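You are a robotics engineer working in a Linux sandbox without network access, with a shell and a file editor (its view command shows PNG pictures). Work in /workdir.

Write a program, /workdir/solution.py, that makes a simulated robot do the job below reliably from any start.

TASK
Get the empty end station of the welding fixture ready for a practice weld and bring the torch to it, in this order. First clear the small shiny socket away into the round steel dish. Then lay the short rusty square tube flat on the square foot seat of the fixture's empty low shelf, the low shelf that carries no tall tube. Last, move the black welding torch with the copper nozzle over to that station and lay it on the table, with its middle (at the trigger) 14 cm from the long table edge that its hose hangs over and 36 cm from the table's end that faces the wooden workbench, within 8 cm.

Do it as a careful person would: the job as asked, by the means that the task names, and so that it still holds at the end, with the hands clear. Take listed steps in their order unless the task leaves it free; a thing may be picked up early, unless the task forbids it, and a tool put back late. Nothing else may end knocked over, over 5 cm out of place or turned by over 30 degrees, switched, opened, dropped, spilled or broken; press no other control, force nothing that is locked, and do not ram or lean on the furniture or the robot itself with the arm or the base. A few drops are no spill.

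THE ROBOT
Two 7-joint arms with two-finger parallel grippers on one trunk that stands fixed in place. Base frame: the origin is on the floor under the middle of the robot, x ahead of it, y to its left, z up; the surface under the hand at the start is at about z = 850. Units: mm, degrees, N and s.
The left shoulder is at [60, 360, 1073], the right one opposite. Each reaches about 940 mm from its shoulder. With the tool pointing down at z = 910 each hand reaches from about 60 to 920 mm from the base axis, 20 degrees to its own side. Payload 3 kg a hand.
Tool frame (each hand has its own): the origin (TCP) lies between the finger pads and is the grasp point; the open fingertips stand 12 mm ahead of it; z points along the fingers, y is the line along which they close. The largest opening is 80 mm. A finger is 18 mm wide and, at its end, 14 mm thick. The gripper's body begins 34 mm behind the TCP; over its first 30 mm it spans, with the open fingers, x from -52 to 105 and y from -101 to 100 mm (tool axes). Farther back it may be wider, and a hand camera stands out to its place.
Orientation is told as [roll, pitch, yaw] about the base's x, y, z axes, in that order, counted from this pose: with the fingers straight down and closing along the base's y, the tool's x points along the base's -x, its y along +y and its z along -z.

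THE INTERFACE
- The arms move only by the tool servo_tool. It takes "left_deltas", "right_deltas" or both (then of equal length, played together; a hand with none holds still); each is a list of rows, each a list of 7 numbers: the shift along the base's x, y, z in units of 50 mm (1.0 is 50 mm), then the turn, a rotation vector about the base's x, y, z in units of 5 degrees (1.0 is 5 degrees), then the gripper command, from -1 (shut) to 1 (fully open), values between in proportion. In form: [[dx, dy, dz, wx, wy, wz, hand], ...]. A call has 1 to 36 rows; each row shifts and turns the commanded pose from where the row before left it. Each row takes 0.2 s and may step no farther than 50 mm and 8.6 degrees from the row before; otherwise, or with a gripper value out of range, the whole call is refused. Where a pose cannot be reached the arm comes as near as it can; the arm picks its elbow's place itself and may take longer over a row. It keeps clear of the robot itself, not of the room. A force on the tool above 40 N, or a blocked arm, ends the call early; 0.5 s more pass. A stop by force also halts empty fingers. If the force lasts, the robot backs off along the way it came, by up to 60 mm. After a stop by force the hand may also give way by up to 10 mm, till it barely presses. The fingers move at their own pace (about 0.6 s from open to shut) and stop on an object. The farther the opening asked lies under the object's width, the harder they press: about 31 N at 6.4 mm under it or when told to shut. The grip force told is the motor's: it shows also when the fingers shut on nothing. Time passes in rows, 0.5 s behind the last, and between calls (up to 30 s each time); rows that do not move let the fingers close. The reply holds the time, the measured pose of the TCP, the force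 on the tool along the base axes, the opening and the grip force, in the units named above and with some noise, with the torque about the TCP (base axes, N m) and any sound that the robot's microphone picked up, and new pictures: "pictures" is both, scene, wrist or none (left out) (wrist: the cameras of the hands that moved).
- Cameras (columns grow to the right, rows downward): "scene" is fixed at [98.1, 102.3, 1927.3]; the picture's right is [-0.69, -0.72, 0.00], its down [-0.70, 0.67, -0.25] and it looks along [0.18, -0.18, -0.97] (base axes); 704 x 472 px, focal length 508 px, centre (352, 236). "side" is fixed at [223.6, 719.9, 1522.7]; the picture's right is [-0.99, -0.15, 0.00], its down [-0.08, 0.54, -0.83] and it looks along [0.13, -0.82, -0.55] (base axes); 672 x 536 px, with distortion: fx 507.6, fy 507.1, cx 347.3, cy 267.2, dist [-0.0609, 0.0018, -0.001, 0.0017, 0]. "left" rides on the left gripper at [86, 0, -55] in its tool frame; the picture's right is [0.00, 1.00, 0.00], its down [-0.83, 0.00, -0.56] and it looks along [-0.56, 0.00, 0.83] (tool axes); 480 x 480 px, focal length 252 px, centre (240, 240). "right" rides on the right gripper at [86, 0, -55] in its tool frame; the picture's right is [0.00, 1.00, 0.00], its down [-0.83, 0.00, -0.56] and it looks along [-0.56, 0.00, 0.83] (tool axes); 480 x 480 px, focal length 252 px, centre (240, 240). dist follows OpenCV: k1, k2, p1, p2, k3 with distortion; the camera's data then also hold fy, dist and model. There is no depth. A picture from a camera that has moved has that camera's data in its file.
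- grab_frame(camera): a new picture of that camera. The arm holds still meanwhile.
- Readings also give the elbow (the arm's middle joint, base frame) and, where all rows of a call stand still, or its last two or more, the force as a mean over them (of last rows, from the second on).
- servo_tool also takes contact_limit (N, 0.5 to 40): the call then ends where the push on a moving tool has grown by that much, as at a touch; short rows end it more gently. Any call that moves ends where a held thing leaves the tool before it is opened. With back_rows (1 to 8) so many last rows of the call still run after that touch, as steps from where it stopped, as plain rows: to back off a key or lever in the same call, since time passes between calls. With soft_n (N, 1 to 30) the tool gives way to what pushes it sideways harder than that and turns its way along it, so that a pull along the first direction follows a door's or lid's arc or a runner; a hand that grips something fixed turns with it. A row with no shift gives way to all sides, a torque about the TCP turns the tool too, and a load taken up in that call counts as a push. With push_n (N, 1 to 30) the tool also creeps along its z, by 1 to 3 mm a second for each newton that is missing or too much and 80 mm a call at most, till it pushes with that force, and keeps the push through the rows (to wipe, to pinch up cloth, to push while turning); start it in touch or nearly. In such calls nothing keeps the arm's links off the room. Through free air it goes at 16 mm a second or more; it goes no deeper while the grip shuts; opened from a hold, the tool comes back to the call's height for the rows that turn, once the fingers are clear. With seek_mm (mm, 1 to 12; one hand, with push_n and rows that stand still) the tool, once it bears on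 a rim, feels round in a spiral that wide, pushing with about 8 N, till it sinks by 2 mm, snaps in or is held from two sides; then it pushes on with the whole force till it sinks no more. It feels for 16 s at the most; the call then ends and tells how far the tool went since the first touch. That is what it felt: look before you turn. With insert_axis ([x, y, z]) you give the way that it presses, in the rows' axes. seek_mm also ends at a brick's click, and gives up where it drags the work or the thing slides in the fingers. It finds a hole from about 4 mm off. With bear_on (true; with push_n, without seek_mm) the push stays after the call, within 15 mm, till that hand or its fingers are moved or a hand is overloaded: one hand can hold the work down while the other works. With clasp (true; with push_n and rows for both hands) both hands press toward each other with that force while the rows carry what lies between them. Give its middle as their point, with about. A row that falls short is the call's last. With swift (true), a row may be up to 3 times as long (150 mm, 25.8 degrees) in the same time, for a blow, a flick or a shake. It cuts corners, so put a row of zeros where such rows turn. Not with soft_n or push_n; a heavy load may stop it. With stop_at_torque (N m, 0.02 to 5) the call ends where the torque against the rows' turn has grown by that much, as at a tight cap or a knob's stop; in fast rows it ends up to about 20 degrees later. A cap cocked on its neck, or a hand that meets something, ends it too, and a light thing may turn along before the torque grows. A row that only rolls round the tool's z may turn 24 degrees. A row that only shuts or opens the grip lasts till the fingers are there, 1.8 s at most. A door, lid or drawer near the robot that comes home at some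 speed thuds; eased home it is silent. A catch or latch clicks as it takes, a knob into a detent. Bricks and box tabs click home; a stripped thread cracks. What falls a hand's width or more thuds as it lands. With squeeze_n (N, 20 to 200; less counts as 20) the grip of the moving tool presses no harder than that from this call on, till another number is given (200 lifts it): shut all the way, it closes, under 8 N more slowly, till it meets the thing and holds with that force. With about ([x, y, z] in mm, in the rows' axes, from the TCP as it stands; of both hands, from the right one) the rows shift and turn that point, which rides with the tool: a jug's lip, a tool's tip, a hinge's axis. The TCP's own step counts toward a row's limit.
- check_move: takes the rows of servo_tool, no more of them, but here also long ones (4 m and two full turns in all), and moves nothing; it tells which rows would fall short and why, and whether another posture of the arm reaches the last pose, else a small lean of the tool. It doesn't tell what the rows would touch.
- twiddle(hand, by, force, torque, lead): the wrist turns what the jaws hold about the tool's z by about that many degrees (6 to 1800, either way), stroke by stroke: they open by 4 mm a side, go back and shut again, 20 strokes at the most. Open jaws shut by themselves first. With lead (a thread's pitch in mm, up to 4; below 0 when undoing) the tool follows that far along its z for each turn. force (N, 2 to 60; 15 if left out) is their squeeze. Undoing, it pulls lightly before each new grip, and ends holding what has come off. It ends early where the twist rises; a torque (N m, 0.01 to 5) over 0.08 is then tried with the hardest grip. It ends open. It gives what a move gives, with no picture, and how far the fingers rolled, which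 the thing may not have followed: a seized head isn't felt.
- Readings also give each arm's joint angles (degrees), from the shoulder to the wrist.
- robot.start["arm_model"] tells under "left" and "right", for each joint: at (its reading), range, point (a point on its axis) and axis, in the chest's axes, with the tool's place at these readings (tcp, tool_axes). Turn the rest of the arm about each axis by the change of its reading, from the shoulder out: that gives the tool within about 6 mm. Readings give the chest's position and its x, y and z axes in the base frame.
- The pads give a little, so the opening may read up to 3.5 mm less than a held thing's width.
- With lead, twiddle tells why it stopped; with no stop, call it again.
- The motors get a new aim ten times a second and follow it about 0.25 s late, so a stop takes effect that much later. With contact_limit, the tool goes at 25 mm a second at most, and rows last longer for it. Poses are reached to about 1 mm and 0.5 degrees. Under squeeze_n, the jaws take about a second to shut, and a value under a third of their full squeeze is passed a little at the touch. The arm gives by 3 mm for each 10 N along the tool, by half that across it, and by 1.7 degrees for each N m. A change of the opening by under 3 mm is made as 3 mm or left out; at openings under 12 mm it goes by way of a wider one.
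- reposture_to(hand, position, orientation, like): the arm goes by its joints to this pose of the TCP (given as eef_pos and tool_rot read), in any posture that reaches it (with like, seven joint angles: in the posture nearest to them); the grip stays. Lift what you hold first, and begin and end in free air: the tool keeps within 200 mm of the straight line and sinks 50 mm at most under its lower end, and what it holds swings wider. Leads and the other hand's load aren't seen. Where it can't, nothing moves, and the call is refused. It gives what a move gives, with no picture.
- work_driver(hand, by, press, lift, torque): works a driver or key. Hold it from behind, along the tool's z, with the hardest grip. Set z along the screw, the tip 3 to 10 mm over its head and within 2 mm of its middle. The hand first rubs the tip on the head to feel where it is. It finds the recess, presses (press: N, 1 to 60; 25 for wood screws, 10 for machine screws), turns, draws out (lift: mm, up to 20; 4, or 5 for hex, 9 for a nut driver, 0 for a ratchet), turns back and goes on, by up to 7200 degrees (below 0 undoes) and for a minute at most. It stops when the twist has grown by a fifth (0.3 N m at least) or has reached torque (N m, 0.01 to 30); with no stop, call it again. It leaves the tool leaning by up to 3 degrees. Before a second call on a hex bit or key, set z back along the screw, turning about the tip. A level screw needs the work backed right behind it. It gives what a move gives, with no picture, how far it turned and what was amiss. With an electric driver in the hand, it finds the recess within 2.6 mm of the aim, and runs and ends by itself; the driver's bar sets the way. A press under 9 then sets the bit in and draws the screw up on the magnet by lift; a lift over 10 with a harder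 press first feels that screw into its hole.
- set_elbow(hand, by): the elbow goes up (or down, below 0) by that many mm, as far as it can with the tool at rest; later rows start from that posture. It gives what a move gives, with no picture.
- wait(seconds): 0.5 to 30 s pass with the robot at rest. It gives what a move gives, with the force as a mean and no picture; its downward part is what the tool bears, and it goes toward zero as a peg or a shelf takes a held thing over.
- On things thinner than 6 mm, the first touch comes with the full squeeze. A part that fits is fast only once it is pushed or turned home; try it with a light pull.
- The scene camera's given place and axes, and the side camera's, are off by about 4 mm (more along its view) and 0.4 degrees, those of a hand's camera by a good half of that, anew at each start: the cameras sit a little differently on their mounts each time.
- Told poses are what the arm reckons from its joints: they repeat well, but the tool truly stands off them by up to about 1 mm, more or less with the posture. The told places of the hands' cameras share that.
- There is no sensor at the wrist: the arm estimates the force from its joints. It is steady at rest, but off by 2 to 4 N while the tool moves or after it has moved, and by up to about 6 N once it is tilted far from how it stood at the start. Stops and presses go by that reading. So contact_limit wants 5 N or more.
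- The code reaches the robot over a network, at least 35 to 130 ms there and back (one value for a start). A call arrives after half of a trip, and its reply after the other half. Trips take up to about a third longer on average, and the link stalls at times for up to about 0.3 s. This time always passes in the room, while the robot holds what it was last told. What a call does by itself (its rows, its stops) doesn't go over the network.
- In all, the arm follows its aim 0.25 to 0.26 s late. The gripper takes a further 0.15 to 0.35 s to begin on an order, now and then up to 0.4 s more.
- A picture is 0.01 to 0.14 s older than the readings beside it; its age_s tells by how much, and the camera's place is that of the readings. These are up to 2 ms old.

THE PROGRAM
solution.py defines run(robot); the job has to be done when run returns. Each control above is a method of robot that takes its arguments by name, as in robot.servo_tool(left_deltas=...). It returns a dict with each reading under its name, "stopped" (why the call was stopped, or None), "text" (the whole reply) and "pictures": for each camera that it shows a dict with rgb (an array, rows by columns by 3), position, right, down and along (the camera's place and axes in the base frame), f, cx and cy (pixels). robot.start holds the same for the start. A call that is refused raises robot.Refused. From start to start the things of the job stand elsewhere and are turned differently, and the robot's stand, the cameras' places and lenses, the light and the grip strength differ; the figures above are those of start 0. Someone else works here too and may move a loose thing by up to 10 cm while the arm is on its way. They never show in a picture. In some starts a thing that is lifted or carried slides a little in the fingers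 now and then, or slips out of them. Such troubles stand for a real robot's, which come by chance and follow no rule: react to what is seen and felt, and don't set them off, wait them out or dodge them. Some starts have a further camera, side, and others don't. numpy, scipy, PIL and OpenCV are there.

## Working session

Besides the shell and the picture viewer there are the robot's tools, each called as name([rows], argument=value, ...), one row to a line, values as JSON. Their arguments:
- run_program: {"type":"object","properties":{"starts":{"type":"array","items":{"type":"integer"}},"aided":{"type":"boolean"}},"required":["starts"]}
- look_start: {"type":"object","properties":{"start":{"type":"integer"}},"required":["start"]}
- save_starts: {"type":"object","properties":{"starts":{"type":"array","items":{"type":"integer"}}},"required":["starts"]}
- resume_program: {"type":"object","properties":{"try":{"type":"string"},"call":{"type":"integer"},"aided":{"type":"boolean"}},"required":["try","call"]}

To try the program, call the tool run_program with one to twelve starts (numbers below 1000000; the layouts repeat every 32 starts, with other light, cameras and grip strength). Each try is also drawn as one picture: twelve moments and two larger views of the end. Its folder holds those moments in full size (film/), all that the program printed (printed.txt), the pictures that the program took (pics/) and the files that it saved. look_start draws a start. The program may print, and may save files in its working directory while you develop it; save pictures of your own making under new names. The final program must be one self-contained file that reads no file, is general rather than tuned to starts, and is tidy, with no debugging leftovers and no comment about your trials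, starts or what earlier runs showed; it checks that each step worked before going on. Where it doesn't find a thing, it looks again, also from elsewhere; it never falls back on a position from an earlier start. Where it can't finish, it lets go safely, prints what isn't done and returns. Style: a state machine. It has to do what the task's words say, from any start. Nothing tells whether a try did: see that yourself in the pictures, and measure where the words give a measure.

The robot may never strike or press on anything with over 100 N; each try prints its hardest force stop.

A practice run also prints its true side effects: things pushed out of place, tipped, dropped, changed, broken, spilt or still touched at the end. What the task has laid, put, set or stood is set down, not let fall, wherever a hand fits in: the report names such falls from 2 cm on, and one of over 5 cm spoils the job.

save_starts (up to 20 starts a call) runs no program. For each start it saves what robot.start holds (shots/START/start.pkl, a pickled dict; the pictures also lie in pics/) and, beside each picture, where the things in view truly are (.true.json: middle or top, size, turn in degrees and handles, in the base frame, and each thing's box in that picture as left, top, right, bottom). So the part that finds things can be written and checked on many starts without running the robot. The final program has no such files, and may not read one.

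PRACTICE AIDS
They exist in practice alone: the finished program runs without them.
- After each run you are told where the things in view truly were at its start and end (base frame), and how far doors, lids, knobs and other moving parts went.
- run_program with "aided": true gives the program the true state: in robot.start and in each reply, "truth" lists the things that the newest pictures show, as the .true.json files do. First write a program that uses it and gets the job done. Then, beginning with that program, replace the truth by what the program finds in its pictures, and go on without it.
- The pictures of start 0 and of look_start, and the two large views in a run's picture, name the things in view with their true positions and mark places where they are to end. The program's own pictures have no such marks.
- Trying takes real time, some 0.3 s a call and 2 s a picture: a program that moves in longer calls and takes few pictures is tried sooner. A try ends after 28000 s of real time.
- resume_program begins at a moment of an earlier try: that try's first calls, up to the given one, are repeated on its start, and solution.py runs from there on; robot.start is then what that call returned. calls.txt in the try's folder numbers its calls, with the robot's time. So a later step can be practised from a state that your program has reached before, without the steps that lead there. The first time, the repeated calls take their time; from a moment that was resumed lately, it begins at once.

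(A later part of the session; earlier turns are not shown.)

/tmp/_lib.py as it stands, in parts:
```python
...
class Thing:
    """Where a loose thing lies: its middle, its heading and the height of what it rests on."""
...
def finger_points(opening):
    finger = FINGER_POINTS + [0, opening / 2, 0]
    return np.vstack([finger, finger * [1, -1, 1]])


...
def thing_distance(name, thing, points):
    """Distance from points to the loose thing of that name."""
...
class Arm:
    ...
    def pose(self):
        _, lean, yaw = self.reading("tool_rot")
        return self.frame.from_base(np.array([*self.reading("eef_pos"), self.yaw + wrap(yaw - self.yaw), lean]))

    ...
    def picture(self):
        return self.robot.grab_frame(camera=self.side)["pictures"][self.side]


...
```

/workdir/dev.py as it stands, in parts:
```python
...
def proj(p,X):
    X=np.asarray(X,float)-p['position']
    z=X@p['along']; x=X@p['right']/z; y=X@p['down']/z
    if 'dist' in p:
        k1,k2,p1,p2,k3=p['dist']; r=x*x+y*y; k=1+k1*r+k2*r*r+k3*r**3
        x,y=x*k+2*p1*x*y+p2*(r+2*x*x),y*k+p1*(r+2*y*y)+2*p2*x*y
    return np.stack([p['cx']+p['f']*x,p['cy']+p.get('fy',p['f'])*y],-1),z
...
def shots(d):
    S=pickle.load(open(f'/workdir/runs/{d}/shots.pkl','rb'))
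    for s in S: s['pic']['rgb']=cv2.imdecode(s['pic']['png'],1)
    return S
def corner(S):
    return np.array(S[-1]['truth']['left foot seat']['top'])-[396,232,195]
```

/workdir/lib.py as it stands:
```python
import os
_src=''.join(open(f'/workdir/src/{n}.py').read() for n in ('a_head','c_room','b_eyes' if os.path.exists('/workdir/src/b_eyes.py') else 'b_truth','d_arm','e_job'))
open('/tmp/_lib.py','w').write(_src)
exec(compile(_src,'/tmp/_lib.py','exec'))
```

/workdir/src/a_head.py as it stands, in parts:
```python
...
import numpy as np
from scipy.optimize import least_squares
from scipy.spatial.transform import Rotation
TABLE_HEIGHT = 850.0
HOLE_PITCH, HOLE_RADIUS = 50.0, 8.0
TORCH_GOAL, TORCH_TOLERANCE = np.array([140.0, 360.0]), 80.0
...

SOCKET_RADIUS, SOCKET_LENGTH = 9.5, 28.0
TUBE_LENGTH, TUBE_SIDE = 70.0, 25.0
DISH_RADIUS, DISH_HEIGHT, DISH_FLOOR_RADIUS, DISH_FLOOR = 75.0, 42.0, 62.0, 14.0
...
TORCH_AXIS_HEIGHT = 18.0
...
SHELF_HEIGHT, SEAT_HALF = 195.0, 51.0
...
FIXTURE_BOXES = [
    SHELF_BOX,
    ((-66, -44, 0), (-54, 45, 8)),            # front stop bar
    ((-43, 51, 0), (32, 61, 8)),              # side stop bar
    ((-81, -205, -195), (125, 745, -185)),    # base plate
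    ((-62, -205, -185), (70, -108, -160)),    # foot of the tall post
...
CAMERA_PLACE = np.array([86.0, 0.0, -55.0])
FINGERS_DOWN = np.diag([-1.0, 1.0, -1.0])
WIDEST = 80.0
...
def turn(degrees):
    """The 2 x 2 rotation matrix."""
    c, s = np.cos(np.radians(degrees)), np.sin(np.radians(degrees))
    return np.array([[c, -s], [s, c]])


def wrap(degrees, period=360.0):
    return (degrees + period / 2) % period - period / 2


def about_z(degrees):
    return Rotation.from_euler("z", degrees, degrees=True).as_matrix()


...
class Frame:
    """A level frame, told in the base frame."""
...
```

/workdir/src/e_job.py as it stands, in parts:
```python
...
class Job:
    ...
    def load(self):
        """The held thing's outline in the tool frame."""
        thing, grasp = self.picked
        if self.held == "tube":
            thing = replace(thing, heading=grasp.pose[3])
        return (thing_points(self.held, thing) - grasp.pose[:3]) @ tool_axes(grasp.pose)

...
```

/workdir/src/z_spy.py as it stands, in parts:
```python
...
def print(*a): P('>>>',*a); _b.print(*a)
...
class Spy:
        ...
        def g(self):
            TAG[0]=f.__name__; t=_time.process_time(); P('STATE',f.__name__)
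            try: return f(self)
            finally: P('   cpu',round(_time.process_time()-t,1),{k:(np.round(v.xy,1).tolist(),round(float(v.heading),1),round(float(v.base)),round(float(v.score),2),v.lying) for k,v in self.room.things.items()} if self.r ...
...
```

View /workdir/v/a.png

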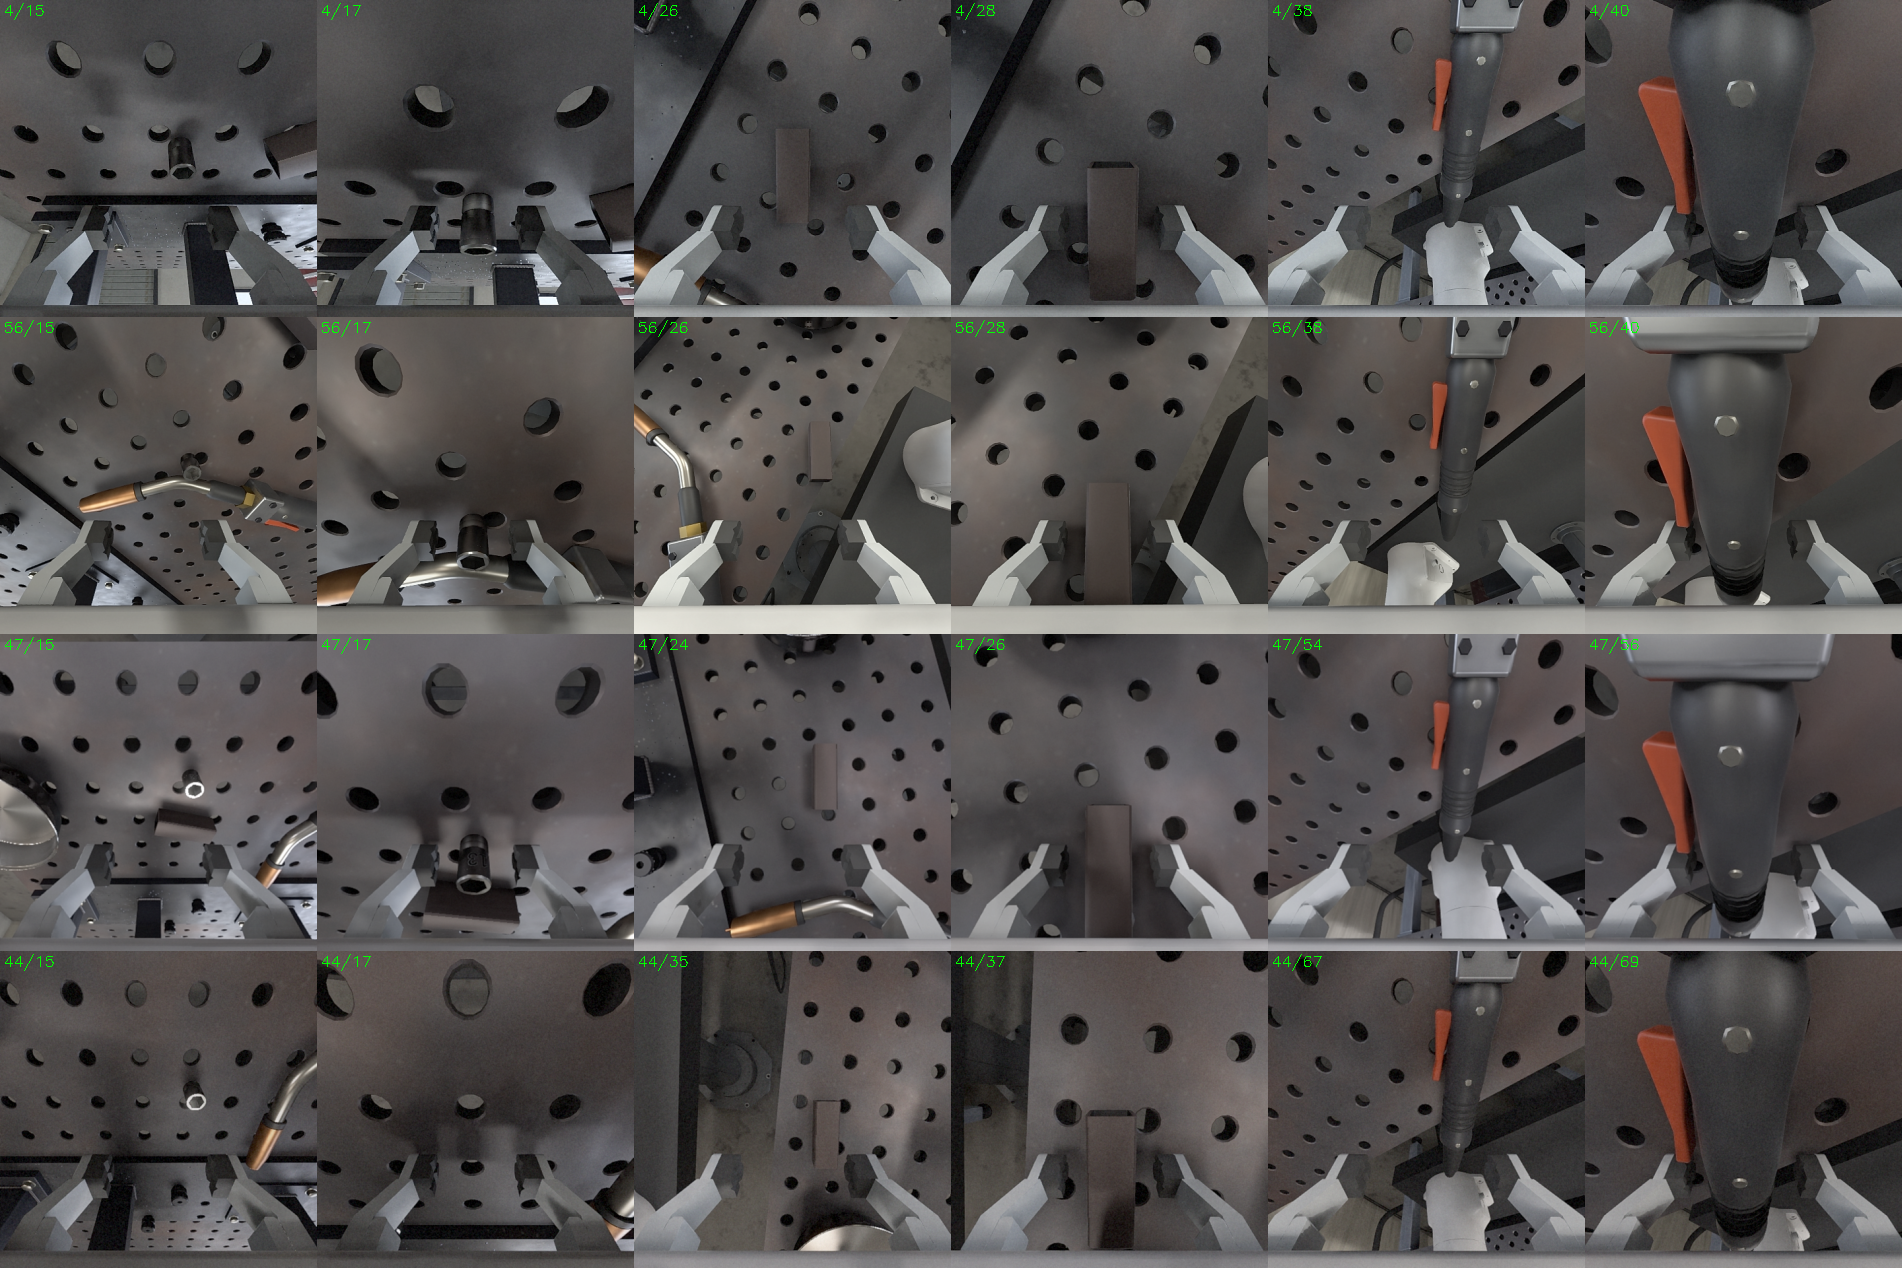

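```bash
cd /workdir && cat > src/b_eyes.py <<'EOF'

# ---------------------------------------------------------------- seeing

class Patch:
    """A rectangle of a level plane, sampled like a picture: rows run along x, columns along y."""

    def __init__(self, low, high, z=0.0, step=1.0):
        self.low, self.z, self.step = np.array(low, float), z, step
        self.shape = tuple(np.ceil((np.array(high) - self.low) / step).astype(int) + 1)

    @classmethod
    def around(cls, xy, reach, z=0.0, step=1.0):
        return cls(np.subtract(xy, reach), np.add(xy, reach), z, step)

    def places(self):
        return self.low + self.step * np.moveaxis(np.indices(self.shape), 0, -1)

    def sample(self, field, xy):
        cells = (np.moveaxis(np.asarray(xy), -1, 0).T - self.low).T / self.step
        return ndimage.map_coordinates(field, cells, order=1)

    def peak(self, field):
        """The place and the value of a field's maximum."""
        cell = np.array(np.unravel_index(np.argmax(field), field.shape))
        top, fine = field[tuple(cell)], cell.astype(float)
        for axis, unit in enumerate(np.eye(2, dtype=int)):
            if 0 < cell[axis] < field.shape[axis] - 1:
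                before, after = field[tuple(cell - unit)], field[tuple(cell + unit)]
                fine[axis] += (after - before) / (2 * (2 * top - before - after) + 1e-9)
        return self.low + self.step * fine, float(top)


class View:
    """A picture of the hand camera: its brightness, its redness, and where the camera stood."""

    def __init__(self, picture, opening):
        self.lens = np.array([[picture["f"], 0, picture["cx"]], [0, picture["f"], picture["cy"]], [0, 0, 1]])
        self.told_place = np.array(picture["position"], float)
        self.told_axes = np.array([picture["right"], picture["down"], picture["along"]], float)
        self.place, self.axes = self.told_place, self.told_axes
        self.free = self.past_the_hand(picture["rgb"].shape[:2], opening)
        red, green, blue = np.moveaxis(picture["rgb"].astype(np.float32) + 15, -1, 0)
        redness = cv2.GaussianBlur(np.log(red / np.sqrt(green * blue)), (0, 0), 1.0)
        self.layers = np.dstack([np.log((red + green + blue) / 3), redness - np.median(redness[self.free > 0])])

    def past_the_hand(self, shape, opening):
        """The mask of the pixels that the fingers and the gripper's body leave free."""
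        hand = np.zeros(shape, np.uint8)
        body = np.array(list(itertools.product((0, 24), (-100, 100), (-33,))))
        for part in (*np.split(finger_points(opening), 2), body):
            pixels = (part - CAMERA_PLACE) @ CAMERA_AXES.T @ self.lens.T
            cv2.fillConvexPoly(hand, cv2.convexHull((pixels[:, :2] / pixels[:, 2:]).astype(np.int32)), 1)
        return 1 - cv2.dilate(hand, np.ones((15, 15), np.uint8))

    def located(self, frame, mount):
        """Tell the camera's pose in this frame; the mount is its true shift and turn from the told pose."""
        to_frame = about_z(-frame.yaw)
        self.place = to_frame @ (self.told_place + mount[:3] @ self.told_axes - frame.origin)
        self.axes = Rotation.from_rotvec(mount[3:], degrees=True).as_matrix() @ self.told_axes @ to_frame.T
        return self

    def project(self, points):
        pixels = (points - self.place) @ self.axes.T @ self.lens.T
        return pixels[..., :2] / np.maximum(pixels[..., 2:], 1)

    def plan(self, patch, steepest=62.0):
        """The layers as seen from above if all lay in the patch's plane, and the mask of what is seen."""
        offset = np.array([*patch.low, patch.z]) - self.place
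        to_camera = self.axes @ np.column_stack([[0, patch.step, 0], [patch.step, 0, 0], offset])
        options = dict(M=self.lens @ to_camera, dsize=patch.shape[::-1], flags=cv2.INTER_LINEAR | cv2.WARP_INVERSE_MAP)
        pixels_per_cell = patch.step * self.lens[0, 0] / abs(offset[2])
        layers = cv2.GaussianBlur(self.layers, (0, 0), 0.3 * pixels_per_cell) if pixels_per_cell > 1.5 else self.layers
        away = patch.places() - self.place[:2]
        ahead = away @ self.axes[2, :2] + offset[2] * self.axes[2, 2] > 20
        steep = np.linalg.norm(away, axis=-1) < -offset[2] * np.tan(np.radians(steepest))
        seen = cv2.erode(cv2.warpPerspective(self.free, **options), np.ones((5, 5), np.uint8)) * ahead * steep
        return cv2.warpPerspective(layers, borderMode=cv2.BORDER_REPLICATE, **options), seen.astype(np.float32)

    def slopes(self, patch):
        """The layers' gradients in the patch's plane, per cell, as x + iy; and the mask of what is seen."""
        layers, seen = self.plan(patch)
        layers = cv2.GaussianBlur(layers, (0, 0), 0.8)
        along_x, along_y = (cv2.Scharr(layers, cv2.CV_32F, dx, 1 - dx, scale=1 / 32) for dx in (0, 1))
        return (along_x + 1j * along_y) * seen[..., None], seen


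def correlate(field, kernel):
    """The real part of the correlation of two complex pictures."""
    return sum(cv2.filter2D(np.float32(part(field)), -1, np.float32(part(kernel)), borderType=cv2.BORDER_CONSTANT)
               for part in (np.real, np.imag))


def ring_kernel(radius, step, power=1):
    """Unit normals of a circle, raised to a power, spread over about a cell and summing to one."""
    size = int(radius / step) + 3
    rows, columns = np.mgrid[-size:size + 1, -size:size + 1]
    weight = np.exp(-0.5 * ((np.hypot(rows, columns) - radius / step) / 0.7) ** 2)
    return weight / weight.sum() * np.exp(1j * power * np.arctan2(columns, rows))


def hole_map(view, patch):
    """How much each place looks like the middle of a hole, from 0 to 1, and the mask of what is seen."""
    slopes, seen = view.slopes(patch)
    slope = slopes[..., 0]
    size = int(2 * HOLE_RADIUS / patch.step) + 1
    whole = cv2.erode(seen, np.ones((size, size), np.uint8))
    return correlate(slope / (np.abs(slope) + 0.05), ring_kernel(HOLE_RADIUS, patch.step)) * whole, whole


def lattice(yaw, phase, low, high):
    """The sites of a grid of holes, for indices from low to high."""
    steps = np.stack(np.meshgrid(*map(np.arange, low, high), indexing="ij"), -1)
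    return (phase + HOLE_PITCH * steps) @ turn(yaw).T


def find_corner(views):
    """The table frame as seen in these views, from where its grid of holes begins; or None."""
    patch = Patch.around(views[0].place[:2] + [200, 0], 520, step=2.0)
    maps, masks = zip(*(hole_map(view, patch) for view in views))
    holes, seen = np.sum(maps, 0) / np.maximum(np.sum(masks, 0), 1), np.max(masks, 0)
    peaks = (holes == ndimage.maximum_filter(holes, 9)) & (holes > 0.25)
    spots, yaws = patch.places()[peaks], np.arange(-30, 30, 0.2)
    if len(spots) < 20:
        return None
    waves = np.array([np.exp(2j * np.pi * spots @ turn(yaw) / HOLE_PITCH).mean(0) for yaw in yaws])
    best = np.argmax(np.abs(waves).sum(1))
    yaw, phase = yaws[best], np.angle(waves[best]) / (2 * np.pi) * HOLE_PITCH
    sites = lattice(yaw, phase, (-5, -25), (25, 25))
    gain = (np.minimum(patch.sample(ndimage.maximum_filter(holes, 3), sites), 0.35) - 0.17) * patch.sample(seen, sites)
    beyond = gain[::-1, ::-1].cumsum(0).cumsum(1)[::-1, ::-1]
    i, j = np.unravel_index(np.argmax(beyond), beyond.shape)
    bare_row, bare_column = gain[i - 1, j:].sum(), gain[i:, j - 1].sum()
    if "DEBUG" in globals(): print(len(spots), yaw.round(1), np.abs(waves[best]).round(2), np.round([beyond[i, j], bare_row, bare_column, gain[i, j:].sum(), gain[i:, j].sum()], 2))
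    if min(i, j) == 0 or beyond[i, j] < 4 or max(bare_row, bare_column) > -0.25:
        return None
    return Frame(np.array([*(sites[i, j] - turn(yaw) @ [HOLE_PITCH / 2, HOLE_PITCH / 2]), 0]), yaw)


def sighted_holes(view):
    """The holes in front of the fixture that a view shows well: where they are, and their pixels."""
    patch = Patch((0, 0), (320, 700))
    holes, seen = hole_map(view, patch)
    sightings = []
    for site in lattice(0, HOLE_PITCH / 2, (0, 0), (6, 14)).reshape(-1, 2):
        near = Patch.around(site, 8)
        row, column = (near.low - patch.low).astype(int)
        window = np.s_[row:row + near.shape[0], column:column + near.shape[1]]
        xy, score = near.peak(holes[window])
        if score > 0.33 and seen[window].all() and np.abs(xy - site).max() < 7:
            sightings.append([*site, 0, *view.project(np.array([*xy, 0]))])
    return np.reshape(sightings, (-1, 5))


class Eyes:
    """The hand camera, with the correction of its mount."""

    def __init__(self, arm):
        self.arm, self.mount = arm, np.zeros(6)

    def look(self):
        return View(self.arm.picture(), self.arm.width).located(self.arm.frame, self.mount)

    def calibrate(self, views):
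        """Fit the camera's mount and the arm's table frame to the holes in these views."""
        first = self.arm.frame
        spread = np.array([2, 2, 2, 0.3, 0.3, 0.3, 5, 5, 2, 1])

        def apply(values):
            self.mount, self.arm.frame = values[:6], Frame(first.origin + values[6:9], first.yaw + values[9])
            return [view.located(self.arm.frame, self.mount) for view in views]

        def misfit(values):
            errors = [view.project(holes[:, :3]) - holes[:, 3:] for view, holes in zip(apply(values), sightings)]
            return np.concatenate([np.vstack(errors).ravel(), values / spread])

        values = np.concatenate([self.mount, np.zeros(4)])
        for _ in range(2):
            sightings = [sighted_holes(view) for view in apply(values)]
            if sum(map(len, sightings)) > 30:
                values = least_squares(misfit, values, loss="soft_l1", f_scale=0.7).x
        if "DEBUG" in globals(): print([len(s) for s in sightings], values.round(2), np.median(np.abs(misfit(values))).round(2))
        apply(values)
EOF
python - <<'EOF'
p='/workdir/src/a_head.py'; s=open(p).read()
s=s.replace("from scipy.optimize","from scipy import ndimage\nfrom scipy.optimize")
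s=s.replace("FINGERS_DOWN =","CAMERA_AXES = np.array([[0.0, 1.0, 0.0], [-0.83, 0.0, -0.56], [-0.56, 0.0, 0.83]])\nFINGERS_DOWN =")
open(p,'w').write(s)
EOF
cat > data.py <<'EOF'
from dev import *
from lib import *
import lib,glob,os,time
RUNS=[os.path.basename(os.path.dirname(f)) for f in sorted(glob.glob('/workdir/runs/*/shots.pkl'))]
RUNS=[r for r in RUNS if r>='007' or r=='006_start0']
class FakeArm:
    def __init__(s,frame): s.frame=frame
def mkview(s,frame,mount=np.zeros(6)): return View(s['pic'],s['last']['right_gripper_width']).located(frame,mount)
BASE=Frame(np.array([0,0,850.]))
EOF
cat > t_table.py <<'EOF'
from data import *
lib.DEBUG=1
for r in RUNS:
    S=shots(r); c=corner(S); t=time.time()
    f=find_corner([mkview(S[0],BASE)])
    print(r,f and (f.origin[:2]-c[:2]).round(1),round(time.time()-t,2))
    f.origin[2]=850
    e=Eyes(FakeArm(f)); t=time.time(); e.calibrate([mkview(s,f) for s in S if s['tag']=='calibrate'])
    print('   ->',(e.arm.frame.origin-c).round(1),round(e.arm.frame.yaw,2),round(time.time()-t,2))
EOF
python t_table.py
```

```text
287 -0.0 [0.27 0.27] [ 9.24 -1.05 -1.89  1.62  2.3 ]
006_start0 [-3.2 -2.8] 0.28
[32, 53, 49, 54, 41, 33] [ 2.01  1.56 -1.55 -0.01  0.11  0.09  2.6   2.6  -0.79 -0.07] 0.18
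   -> [-0.6 -0.2 -0.8] -0.07 1.67
216 0.2 [0.44 0.27] [12.37 -1.52 -1.72  0.62  1.82]
007_start35 [-47.2  -0.8] 0.19
[27, 43, 42, 45, 34, 29] [-0.17 -0.64 -6.85 -0.07 -0.01  0.2  -2.89  0.98  0.6  -0.24] 0.25
   -> [-50.1   0.2   0.6] -0.04 1.79
233 -0.2 [0.31 0.17] [ 6.09 -0.83 -1.91  1.26  1.54]
007_start39 [-0.1 -0.9] 0.25
[34, 56, 49, 56, 37, 36] [ 1.7   0.3  -0.8  -0.12  0.04 -0.01  1.01  0.53 -1.41  0.12] 0.19
   -> [ 0.9 -0.4 -1.4] -0.08 1.65
305 0.4 [0.24 0.24] [ 8.71 -0.58 -1.68  1.04  1.86]
007_start4 [ 3.1 -2.7] 0.21
[31, 53, 48, 53, 39, 30] [-0.53  1.94  4.4  -0.07 -0.01  0.04 -2.59  2.22 -1.07 -0.32] 0.16
   -> [ 0.5 -0.4 -1.1] 0.08 1.58
282 -0.2 [0.46 0.33] [ 9.16 -1.53 -2.    1.97  0.17]
007_start41 [-6.7 -1.9] 0.18
[32, 51, 48, 54, 35, 32] [ 0.38  3.15  4.67  0.16 -0.35  0.15  6.95  2.44  0.2   0.13] 0.18
   -> [0.3 0.6 0.2] -0.07 1.57
303 0.2 [0.23 0.24] [11.3  -0.41 -1.69  1.8   2.16]
007_start44 [-2.3 -1.6] 0.2
[34, 52, 46, 53, 37, 29] [-0.04  3.19  3.75  0.02  0.08  0.02  2.27  1.4  -1.04 -0.18] 0.18
   -> [ 0.  -0.2 -1. ] 0.02 1.47
222 0.2 [0.45 0.27] [10.77 -1.44 -2.    0.56  1.64]
007_start47 [-44.8   1.6] 0.2
[25, 42, 41, 46, 33, 29] [ 0.59 -1.68 -1.03 -0.2   0.14  0.12 -5.   -1.2  -0.41 -0.24] 0.16
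   -> [-49.8   0.4  -0.4] -0.04 1.9
293 0.4 [0.39 0.32] [12.84 -1.31 -1.53  1.9   0.35]
007_start56 [-1.8 -8. ] 0.19
[33, 54, 49, 53, 40, 32] [ 1.46  1.15 -2.86  0.11 -0.34 -0.09  2.18  8.45 -1.74 -0.35] 0.16
   -> [ 0.3  0.5 -1.7] 0.05 1.5
268 0.2 [0.32 0.28] [ 7.85 -1.07 -2.04  1.62  2.52]
007_start63 [-0.3 -4.3] 0.25
[34, 49, 48, 54, 40, 30] [-0.12  2.25 -3.43 -0.09 -0.06  0.03  0.81  4.61 -1.48 -0.19] 0.14
   -> [ 0.5  0.3 -1.5] 0.01 1.67
```

```bash
cd /workdir && cat > t_v.py <<'EOF'
from data import *
ims=[]
for r in ('007_start35','007_start41'):
    S=shots(r); c=corner(S); fr=Frame(c)
    for i in (0,1):
        v=mkview(S[i],fr); p=Patch((-130,-150),(560,650),0,2.)
        l,seen=v.plan(p); h,w=hole_map(v,p)
        a=np.clip((l[...,0]-3)*130,0,255)*(0.5+0.5*seen); b=np.clip(h*400,0,255)
        ims.append(np.vstack([a,b]).astype(np.uint8))
cv2.imwrite('v/a.png',cv2.resize(np.hstack(ims),None,fx=1.2,fy=1.2))
EOF
python t_v.py
```

```text
(no output)
```

View /workdir/v/a.png

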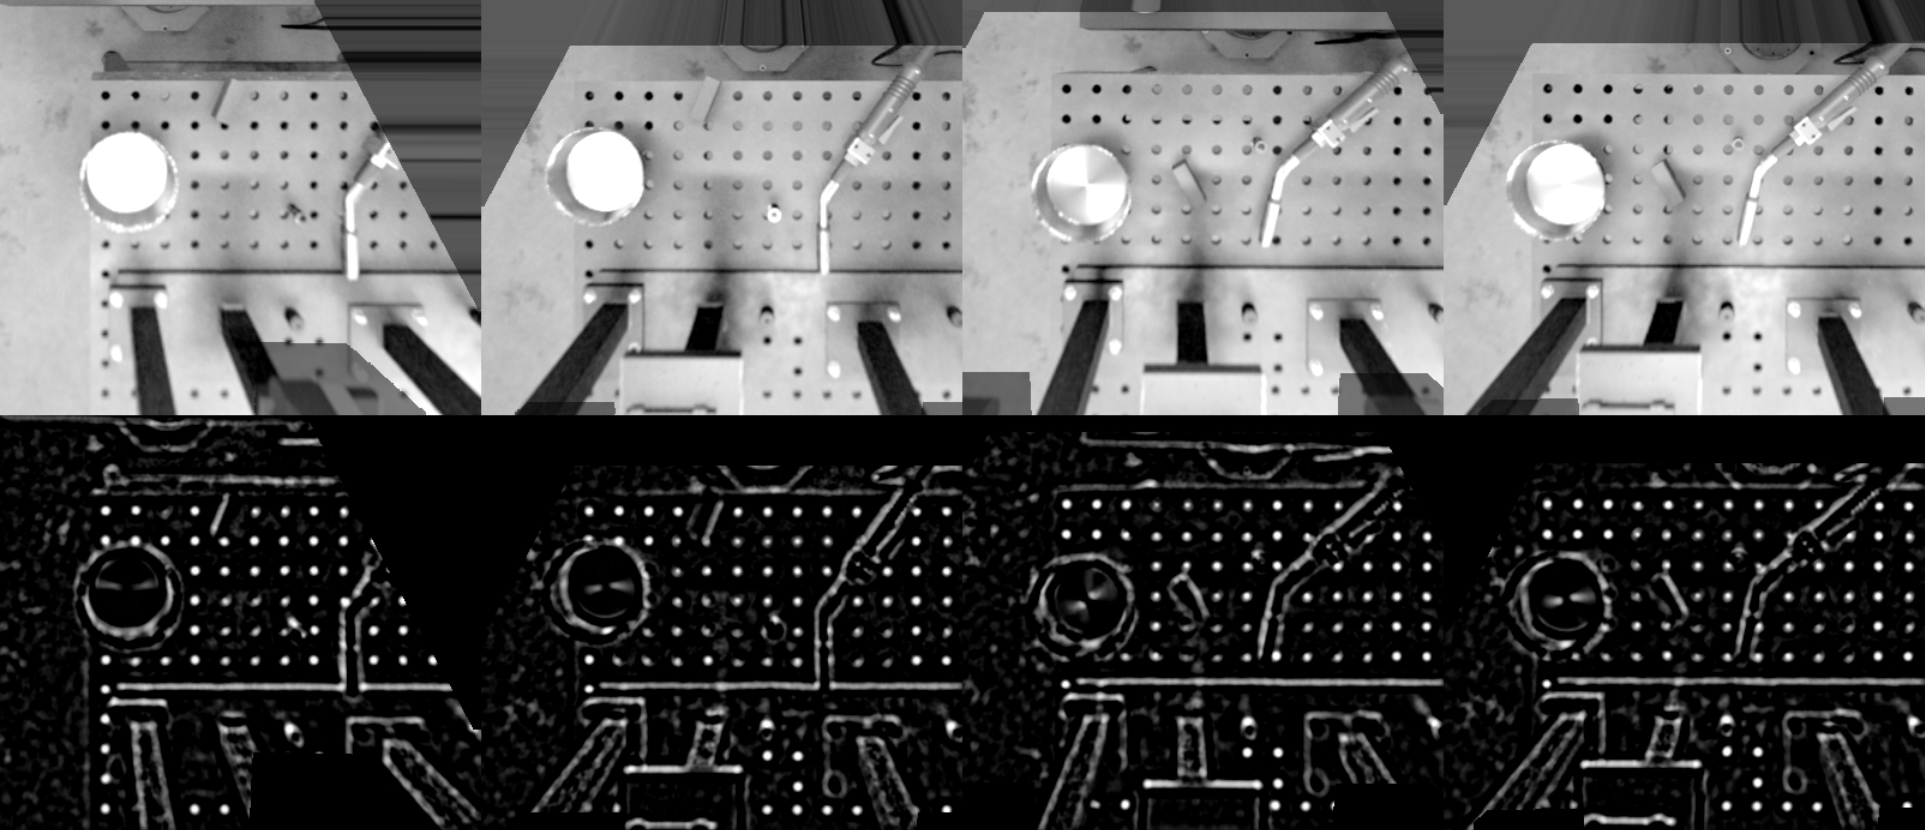

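```bash
cd /workdir && python - <<'EOF'
p='/workdir/src/b_eyes.py'; s=open(p).read()
a=s.index("    holes, seen = np.sum(maps, 0)"); b=s.index("    spots, yaws")
s=s[:a]+"""    holes, seen = np.sum(maps, 0) / np.maximum(np.sum(masks, 0), 1), np.max(masks, 0)
    holes -= np.maximum(cv2.dilate(holes, np.uint8(np.abs(ring_kernel(14, patch.step)) > 0.008)), 0)
    peaks = (holes == ndimage.maximum_filter(holes, 9)) & (holes > 0.15)
"""+s[b:]
s=s.replace("""    gain = (np.minimum(patch.sample(ndimage.maximum_filter(holes, 3), sites), 0.35) - 0.17) * patch.sample(seen, sites)
""","""    found = np.clip(patch.sample(ndimage.maximum_filter(holes, 3), sites) * 10 - 1.3, 0, 1)
    gain = (found - 0.12) * patch.sample(seen, sites)
""")
s=s.replace("beyond[i, j] < 4 or max(bare_row, bare_column) > -0.25","beyond[i, j] < 15 or max(bare_row, bare_column) > -0.3")
s=s.replace("[*site, 0, *view.project","[*site, -HOLE_CHAMFER, *view.project")
open(p,'w').write(s)
p='/workdir/src/a_head.py'; s=open(p).read()
s=s.replace("HOLE_PITCH, HOLE_RADIUS = 50.0, 8.0","HOLE_PITCH, HOLE_RADIUS, HOLE_CHAMFER = 50.0, 8.0, 1.0")
open(p,'w').write(s)
EOF
cat > t_table.py <<'EOF'
from data import *
lib.DEBUG=1
for r in RUNS:
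    S=shots(r); c=corner(S); t=time.time()
    f=find_corner([mkview(S[0],BASE)])
    print(r,f and (f.origin[:2]-c[:2]).round(1),round(time.time()-t,2))
    f=find_corner([mkview(s,BASE) for s in S[:3]])
    print(r,f and (f.origin[:2]-c[:2]).round(1),round(time.time()-t,2))
del lib.DEBUG
out=[]
for n in range(32):
    s,T,c=load(n)
    for cam in ('right','left'):
        f=find_corner([View(s['pictures'][cam],80).located(BASE,np.zeros(6))])
        out.append(f and tuple((f.origin[:2]-c[:2]).round().astype(int).tolist()))
print(out[::2]);print(out[1::2])
EOF
python t_table.py
```

```text
142 0.2 [0.46 0.55] [49.05 -1.08 -1.68  6.93 10.32]
006_start0 [-0.4 -3. ] 0.24
147 -0.0 [0.64 0.65] [79.29 -1.44 -1.68  9.56  9.15]
006_start0 [-2.3 -2.3] 0.84
115 -0.0 [0.59 0.52] [49.05 -0.96 -1.56  6.67  8.44]
007_start35 [ 3.3 -0.9] 0.17
122 -0.2 [0.7  0.73] [65.24 -1.32 -1.56  7.68  7.2 ]
007_start35 [2.4 1.4] 0.66
119 -0.0 [0.53 0.49] [44.75 -0.84 -1.68  5.53  9.32]
007_start39 [ 2.2 -3.8] 0.18
125 -0.2 [0.7  0.67] [68.46 -1.2  -1.68  8.8   8.72]
007_start39 [ 1.1 -1.8] 0.73
152 -0.0 [0.4  0.36] [48.58 -1.2  -1.44  6.8   8.56]
007_start4 [-0.6 -0.4] 0.26
140 0.2 [0.57 0.54] [61.03 -1.44 -1.44  6.56  5.21]
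007_start4 [-0.5 -1.5] 0.91
146 -0.2 [0.6  0.63] [61.34 -1.44 -1.44  9.56  1.47]
007_start41 [-5.  -1.2] 0.19
140 -0.2 [0.77 0.8 ] [84.1  -1.56 -1.68 11.32  2.87]
007_start41 [-5.3 -1.1] 0.78
163 0.2 [0.43 0.36] [49.23 -1.2  -1.44  7.8   8.56]
007_start44 [-3.1 -1.6] 0.25
156 0.2 [0.54 0.53] [65.32 -1.44 -1.44  9.56  7.56]
007_start44 [-2.5 -1.3] 0.91
115 -0.0 [0.59 0.5 ] [47.6  -0.55 -1.56  7.92  8.44]
007_start47 [5.5 1.9] 0.19
115 -0.2 [0.71 0.76] [65.   -1.32 -1.56  8.68  7.47]
007_start47 [4.9 2.4] 0.71
151 0.2 [0.54 0.6 ] [59.32 -1.44 -1.32  8.56  3.57]
007_start56 [-1.6 -7.7] 0.19
145 -0.0 [0.71 0.79] [79.47 -1.56 -1.59 10.32  3.32]
007_start56 [-3.1 -6.6] 0.76
135 0.2 [0.51 0.53] [49.89 -1.08 -1.68  7.92 12.24]
007_start63 [ 1.2 -4. ] 0.24
139 -0.0 [0.72 0.72] [79.26 -1.44 -1.68  9.56 11.39]
007_start63 [-1.4 -1.9] 0.82
[None, None, None, None, None, None, None, None, None, None, None, None, (-2, -6), None, (6, 0), None, None, None, None, None, None, None, None, (1, -3), (4, -3), (2, 0), None, None, None, None, None, None]
[None, None, None, None, None, (1, -1), None, None, None, None, None, None, None, None, None, None, None, None, None, None, None, None, None, None, None, None, None, None, None, None, (1, -1), None]
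```

```bash
cd /workdir && cat >> data.py <<'EOF'
NAMES={'socket':'socket','dish':'steel parts dish','tube':'rusty tube end','torch':'welding torch'}
def getrun(r):
    S=shots(r); c=corner(S); f=f'/tmp/cal_{r}.pkl'
    if not os.path.exists(f):
        e=Eyes(FakeArm(Frame(c.copy()))); e.calibrate([mkview(s,e.arm.frame) for s in S if s['tag']=='calibrate'])
        pickle.dump((e.mount,e.arm.frame.origin,e.arm.frame.yaw),open(f,'wb'))
    m,o,y=pickle.load(open(f,'rb')); fr=Frame(o,y)
    groups=[]
    for i,s in enumerate(S):
        s['i']=i; s['view']=mkview(s,fr,m); s['T']={}
        for n,tn in NAMES.items():
            t=s['truth'][tn]; p=np.array(t['centre'])-c
            if n=='torch': h=t['yaw']-125.6; th=Thing(p[:2]-turn(h)@[36.8,30.7],h)
            else: th=Thing(p[:2],t['yaw'],t['foot_top_z'][0]-850,0,t['tilt']>45)
            th.tilt=t['tilt']; s['T'][n]=th
        if groups and groups[-1][-1]['tag']==s['tag']: groups[-1].append(s)
        else: groups.append([s])
    return S,groups
EOF
cat > t_v.py <<'EOF'
from data import *
rows=[]
for r in RUNS:
    S,G=getrun(r); g=[x for x in G if x[0]['tag']=='survey']
    row=[]
    for gi,name in ((0,'socket'),(-1,'socket')):
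        g1=g[gi][:6]; th=g1[0]['T'][name]
        p=Patch.around(th.xy,22,th.base+28,.5); L=[s['view'].plan(p) for s in g1]
        mean=sum(l[...,0]*w for l,w in L)/np.maximum(sum(w for l,w in L),1)
        for im in [l[...,0]*w for l,w in L]+[mean]:
            row.append(cv2.resize(np.clip((im-2.9)*(120 if gi==0 else 95),0,255).astype(np.uint8),None,fx=1.5,fy=1.5))
    rows.append(np.hstack(row))
cv2.imwrite('v/a.png',np.vstack(rows))
EOF
python t_v.py
```

```text
(no output)
```

View /workdir/v/a.png

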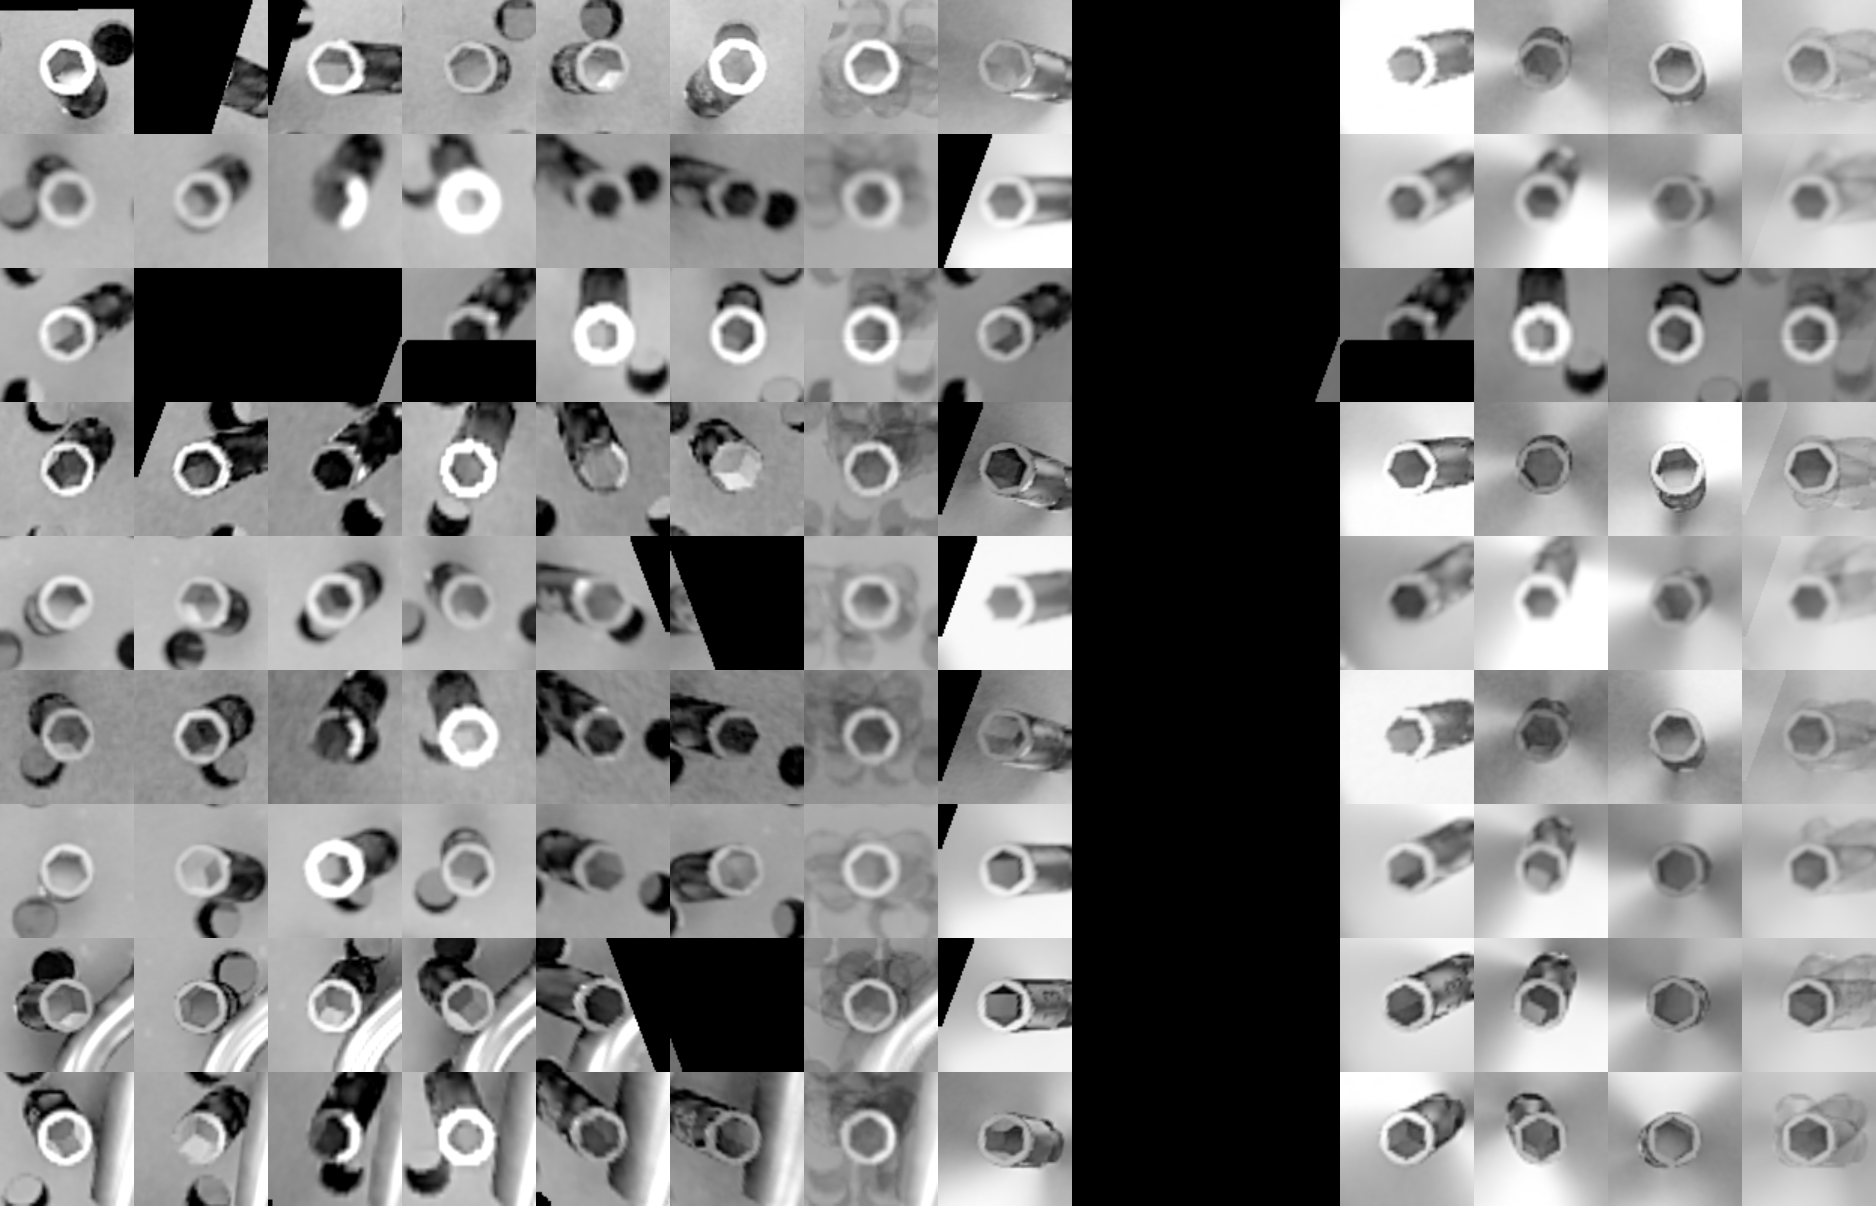

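```bash
cd /workdir && cat >> src/b_eyes.py <<'EOF'


def pooled(views, patch, measure):
    """The mean of a measure of the views' gradients. What lies in the patch's plane adds up in it."""
    total, count = 0, 0.5
    for view in views:
        slopes, seen = view.slopes(patch)
        if seen.any():
            grain = np.median(np.abs(slopes[..., 0][seen > 0]))
            total, count = total + measure(slopes, 2 * grain + 0.008), count + seen
    return total / count if np.ndim(count) else np.zeros(patch.shape, complex)


def edges(slopes, faint):
    """Edges of either sign, as a strength up to one with twice the angle of their normal."""
    doubled = slopes ** 2 @ [1, 4]
    return doubled / (np.abs(doubled) + faint ** 2)


def brightening(slopes, faint):
    """The way in which it gets brighter, with a strength up to one."""
    return slopes[..., 0] / (np.abs(slopes[..., 0]) + 2 * faint)


def rectangle(low, high):
    (x0, y0), (x1, y1) = low, high
    return [((x0, y0), (x1, y0)), ((x0, y1), (x1, y1)), ((x0, y0), (x0, y1)), ((x1, y0), (x1, y1))]


def line_kernel(lines, heading, step):
    """Straight edges, turned by the heading, in the form that `edges` gives them."""
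    ends = np.array(lines, float) @ turn(heading).T / step
    size = int(np.abs(ends).max()) + 4
    kernel, count = np.zeros((2 * size + 1,) * 2, complex), 0
    for start, end in ends:
        cells = np.linspace(start, end, int(np.linalg.norm(end - start)) + 1) + size
        normal = complex(*(end - start)) * 1j
        for corner in itertools.product((0, 1), repeat=2):
            index = cells.astype(int) + corner
            np.add.at(kernel, tuple(index.T), (1 - np.abs(cells - index)).prod(1) * (normal / abs(normal)) ** 2)
        count += len(cells)
    return kernel / count


def best_fit(patch, headings, score):
    """The place and the heading at which score(heading), a field on the patch, is highest."""
    fits = [(*patch.peak(score(heading)), heading) for heading in headings]
    xy, top, heading = max(fits, key=lambda fit: fit[1])
    return Thing(xy, heading, score=top)


def free_of(things, patch, margin):
    """The mask of the patch's places that keep this margin from the things and lie outside the dish."""
    places = patch.places()
    points = np.dstack([places, np.full(patch.shape, TORCH_AXIS_HEIGHT)])
    free = np.ones(patch.shape, bool)
    for name, thing in things.items():
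        if name == "dish":
            free &= np.linalg.norm(places - thing.xy, axis=-1) > DISH_FLOOR_RADIUS + margin
        else:
            free &= thing_distance(name, thing, points) > margin
    return free


def find_seat(views, low, high):
    """The middle of the empty seat, from the outline of its shelf and of the two stop bars on it."""
    score, margin = 0, 140
    for low_corner, high_corner in FIXTURE_BOXES[:3]:
        patch = Patch(np.subtract(low, margin), np.add(high, margin), SHELF_HEIGHT + high_corner[2], 1.5)
        lines = rectangle(low_corner[:2], high_corner[:2])
        weight = 0.6 if high_corner[2] == 0 else 0.2
        score += weight * correlate(pooled(views, patch, edges), line_kernel(lines, 0, patch.step))
    places = patch.places()
    xy, top = patch.peak(score * ((places >= low) & (places <= high)).all(-1))
    return Thing(xy, score=top)


def find_dish(views, low, high):
    """The dish, from the circles of its rim and of its floor."""
    score = 0
    for radius, z in ((DISH_RADIUS - 1, DISH_HEIGHT), (DISH_FLOOR_RADIUS, DISH_FLOOR)):
        patch = Patch(np.subtract(low, DISH_RADIUS), np.add(high, DISH_RADIUS), z, 2.0)
        score += correlate(pooled(views, patch, edges), ring_kernel(radius, patch.step, 2)) / 2
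    xy, top = patch.peak(score)
    return Thing(xy, score=top)


def find_tube(views, low, high, base=0.0, others=(), headings=range(0, 180, 4), step=1.5):
    """The tube, from the outline of its top face."""
    patch = Patch(np.subtract(low, 40), np.add(high, 40), base + TUBE_SIDE - 0.5, step)
    field, places = pooled(views, patch, edges), patch.places()
    allowed = free_of(dict(others), patch, 8) & ((places >= low) & (places <= high)).all(-1)
    half = np.array([TUBE_LENGTH, TUBE_SIDE - 1]) / 2
    sides = rectangle(-half, half)

    def score(heading):
        each = [correlate(field, line_kernel([side], heading, step)) for side in sides]
        return allowed * np.average(each, 0, [3, 3, 2, 2])

    return replace(best_fit(patch, headings, score), base=base)


def find_standing_socket(views, low, high, base=0.0, others=(), step=1.0):
    """The socket, from the bright ring of its top."""
    patch = Patch(np.subtract(low, 15), np.add(high, 15), base + SOCKET_LENGTH, step)
    field, places = pooled(views, patch, brightening), patch.places()
    allowed = free_of(dict(others), patch, 3) & ((places >= low) & (places <= high)).all(-1)
    inner, outer = (correlate(field, ring_kernel(radius, step)) for radius in (SOCKET_BORE, SOCKET_RADIUS))
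    xy, top = patch.peak(allowed * (inner - outer) / 2)
    return Thing(xy, base=base, score=top)
EOF
sed -i 's/SOCKET_RADIUS, SOCKET_LENGTH = 9.5, 28.0/SOCKET_RADIUS, SOCKET_BORE, SOCKET_LENGTH = 9.5, 6.0, 28.0/' src/a_head.py
cat > t_find.py <<'EOF'
from data import *
def f(t,T,h=False): return '%.2f %4.1f'%(t.score,np.linalg.norm(t.xy-T.xy))+(' %3.0f'%wrap(t.heading-T.heading,180) if h else '')
LOW,HIGH=(0,0),(315,600)
for r in RUNS:
    S,G=getrun(r); t0=time.time()
    seat=Thing(np.array([396.,232]))
    c=corner(S)
    a=find_seat([mkview(s,Frame(c)) for s in S[1:3]],(300,120),(500,400)); a2=find_seat([mkview(s,Frame(c)) for s in S[1:3]],(300,250),(500,400)); a3=find_seat([mkview(s,Frame(c)) for s in S[1:3]],(410,120),(500,400))
    b=find_seat([s['view'] for s in S[7:9]],(376,212),(416,252))
    print(r,'seat',f(a,seat),'%.2f %.2f'%(a2.score,a3.score),f(b,seat),(b.xy-seat.xy).round(1))
    for g in [x for x in G if x[0]['tag']=='survey']:
        V=[s['view'] for s in g[:6]]; T=g[5]['T']
        d=find_dish(V,LOW,HIGH); d2=find_dish(V,(0,T['dish'].xy[1]+120),HIGH)
        oth={'dish':T['dish'],'torch':T['torch']}
        tu=find_tube(V,LOW,HIGH,0,oth); tu2=find_tube(V,LOW,HIGH,0,{**oth,'tube':replace(T['tube'],base=0)}) if T['tube'].base<50 else tu
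        so=find_standing_socket(V,LOW,HIGH,0,oth); so2=find_standing_socket(V,LOW,HIGH,0,{**oth,'socket':T['socket']})
        sd=find_standing_socket(V,d.xy-40,d.xy+40,14)
        print('  ',g[0]['i'],'dish',f(d,T['dish']),'%.2f'%d2.score,'| tube',f(tu,T['tube'],1) if T['tube'].base<50 else ' '*13,'%.2f'%tu2.score,'| so',f(so,T['socket']) if T['socket'].base<5 else ' '*9,'%.2f'%so2.score,'| in dish',f(sd,T['socket']) if T['socket'].base>5 else '(%.2f)'%sd.score)
    print('   time',round(time.time()-t0,1))
EOF
python t_find.py
```

```text
Still running in the background as job /tmp/bash_jobs.1000/045bd40447e9 (pid 2504).
```

```bash
cd /workdir && cat /tmp/bash_jobs.1000/045bd40447e9/stdout; top -bn1 | head -12; free -m
```

```text
top - 23:06:04 up  1:38,  0 users,  load average: 1.08, 0.95, 0.61
Tasks: 82 total, 2 running, 80 sleep, 0 d-sleep, 0 stopped, 0 zombie
%Cpu(s): 50.0 us,  0.0 sy,  0.0 ni, 50.0 id,  0.0 wa,  0.0 hi,  0.0 si,  0.0 st 
MiB Mem :   3984.7 total,   3051.5 free,    823.8 used,    329.4 buff/cache     
MiB Swap:      0.0 total,      0.0 free,      0.0 used.   3160.9 avail Mem 

  PID USER      PR  NI    VIRT    RES    SHR S  %CPU  %MEM     TIME+ COMMAND
 2509 agent     20   0 1026080 558308  56628 R  98.2  13.7   9:47.38 python3.13
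    1 root      10 -10   62352  11556   9252 S   0.0   0.3   0:22.94 process_a+
    2 root      20   0       0      0      0 S   0.0   0.0   0:00.01 kthreadd
    3 root      20   0       0      0      0 S   0.0   0.0   0:00.00 pool_work+
    4 root       0 -20       0      0      0 I   0.0   0.0   0:00.00 kworker/R+
               total        used        free      shared  buff/cache   available
Mem:            3984         823        3051          13         329        3161
Swap:              0           0           0
```

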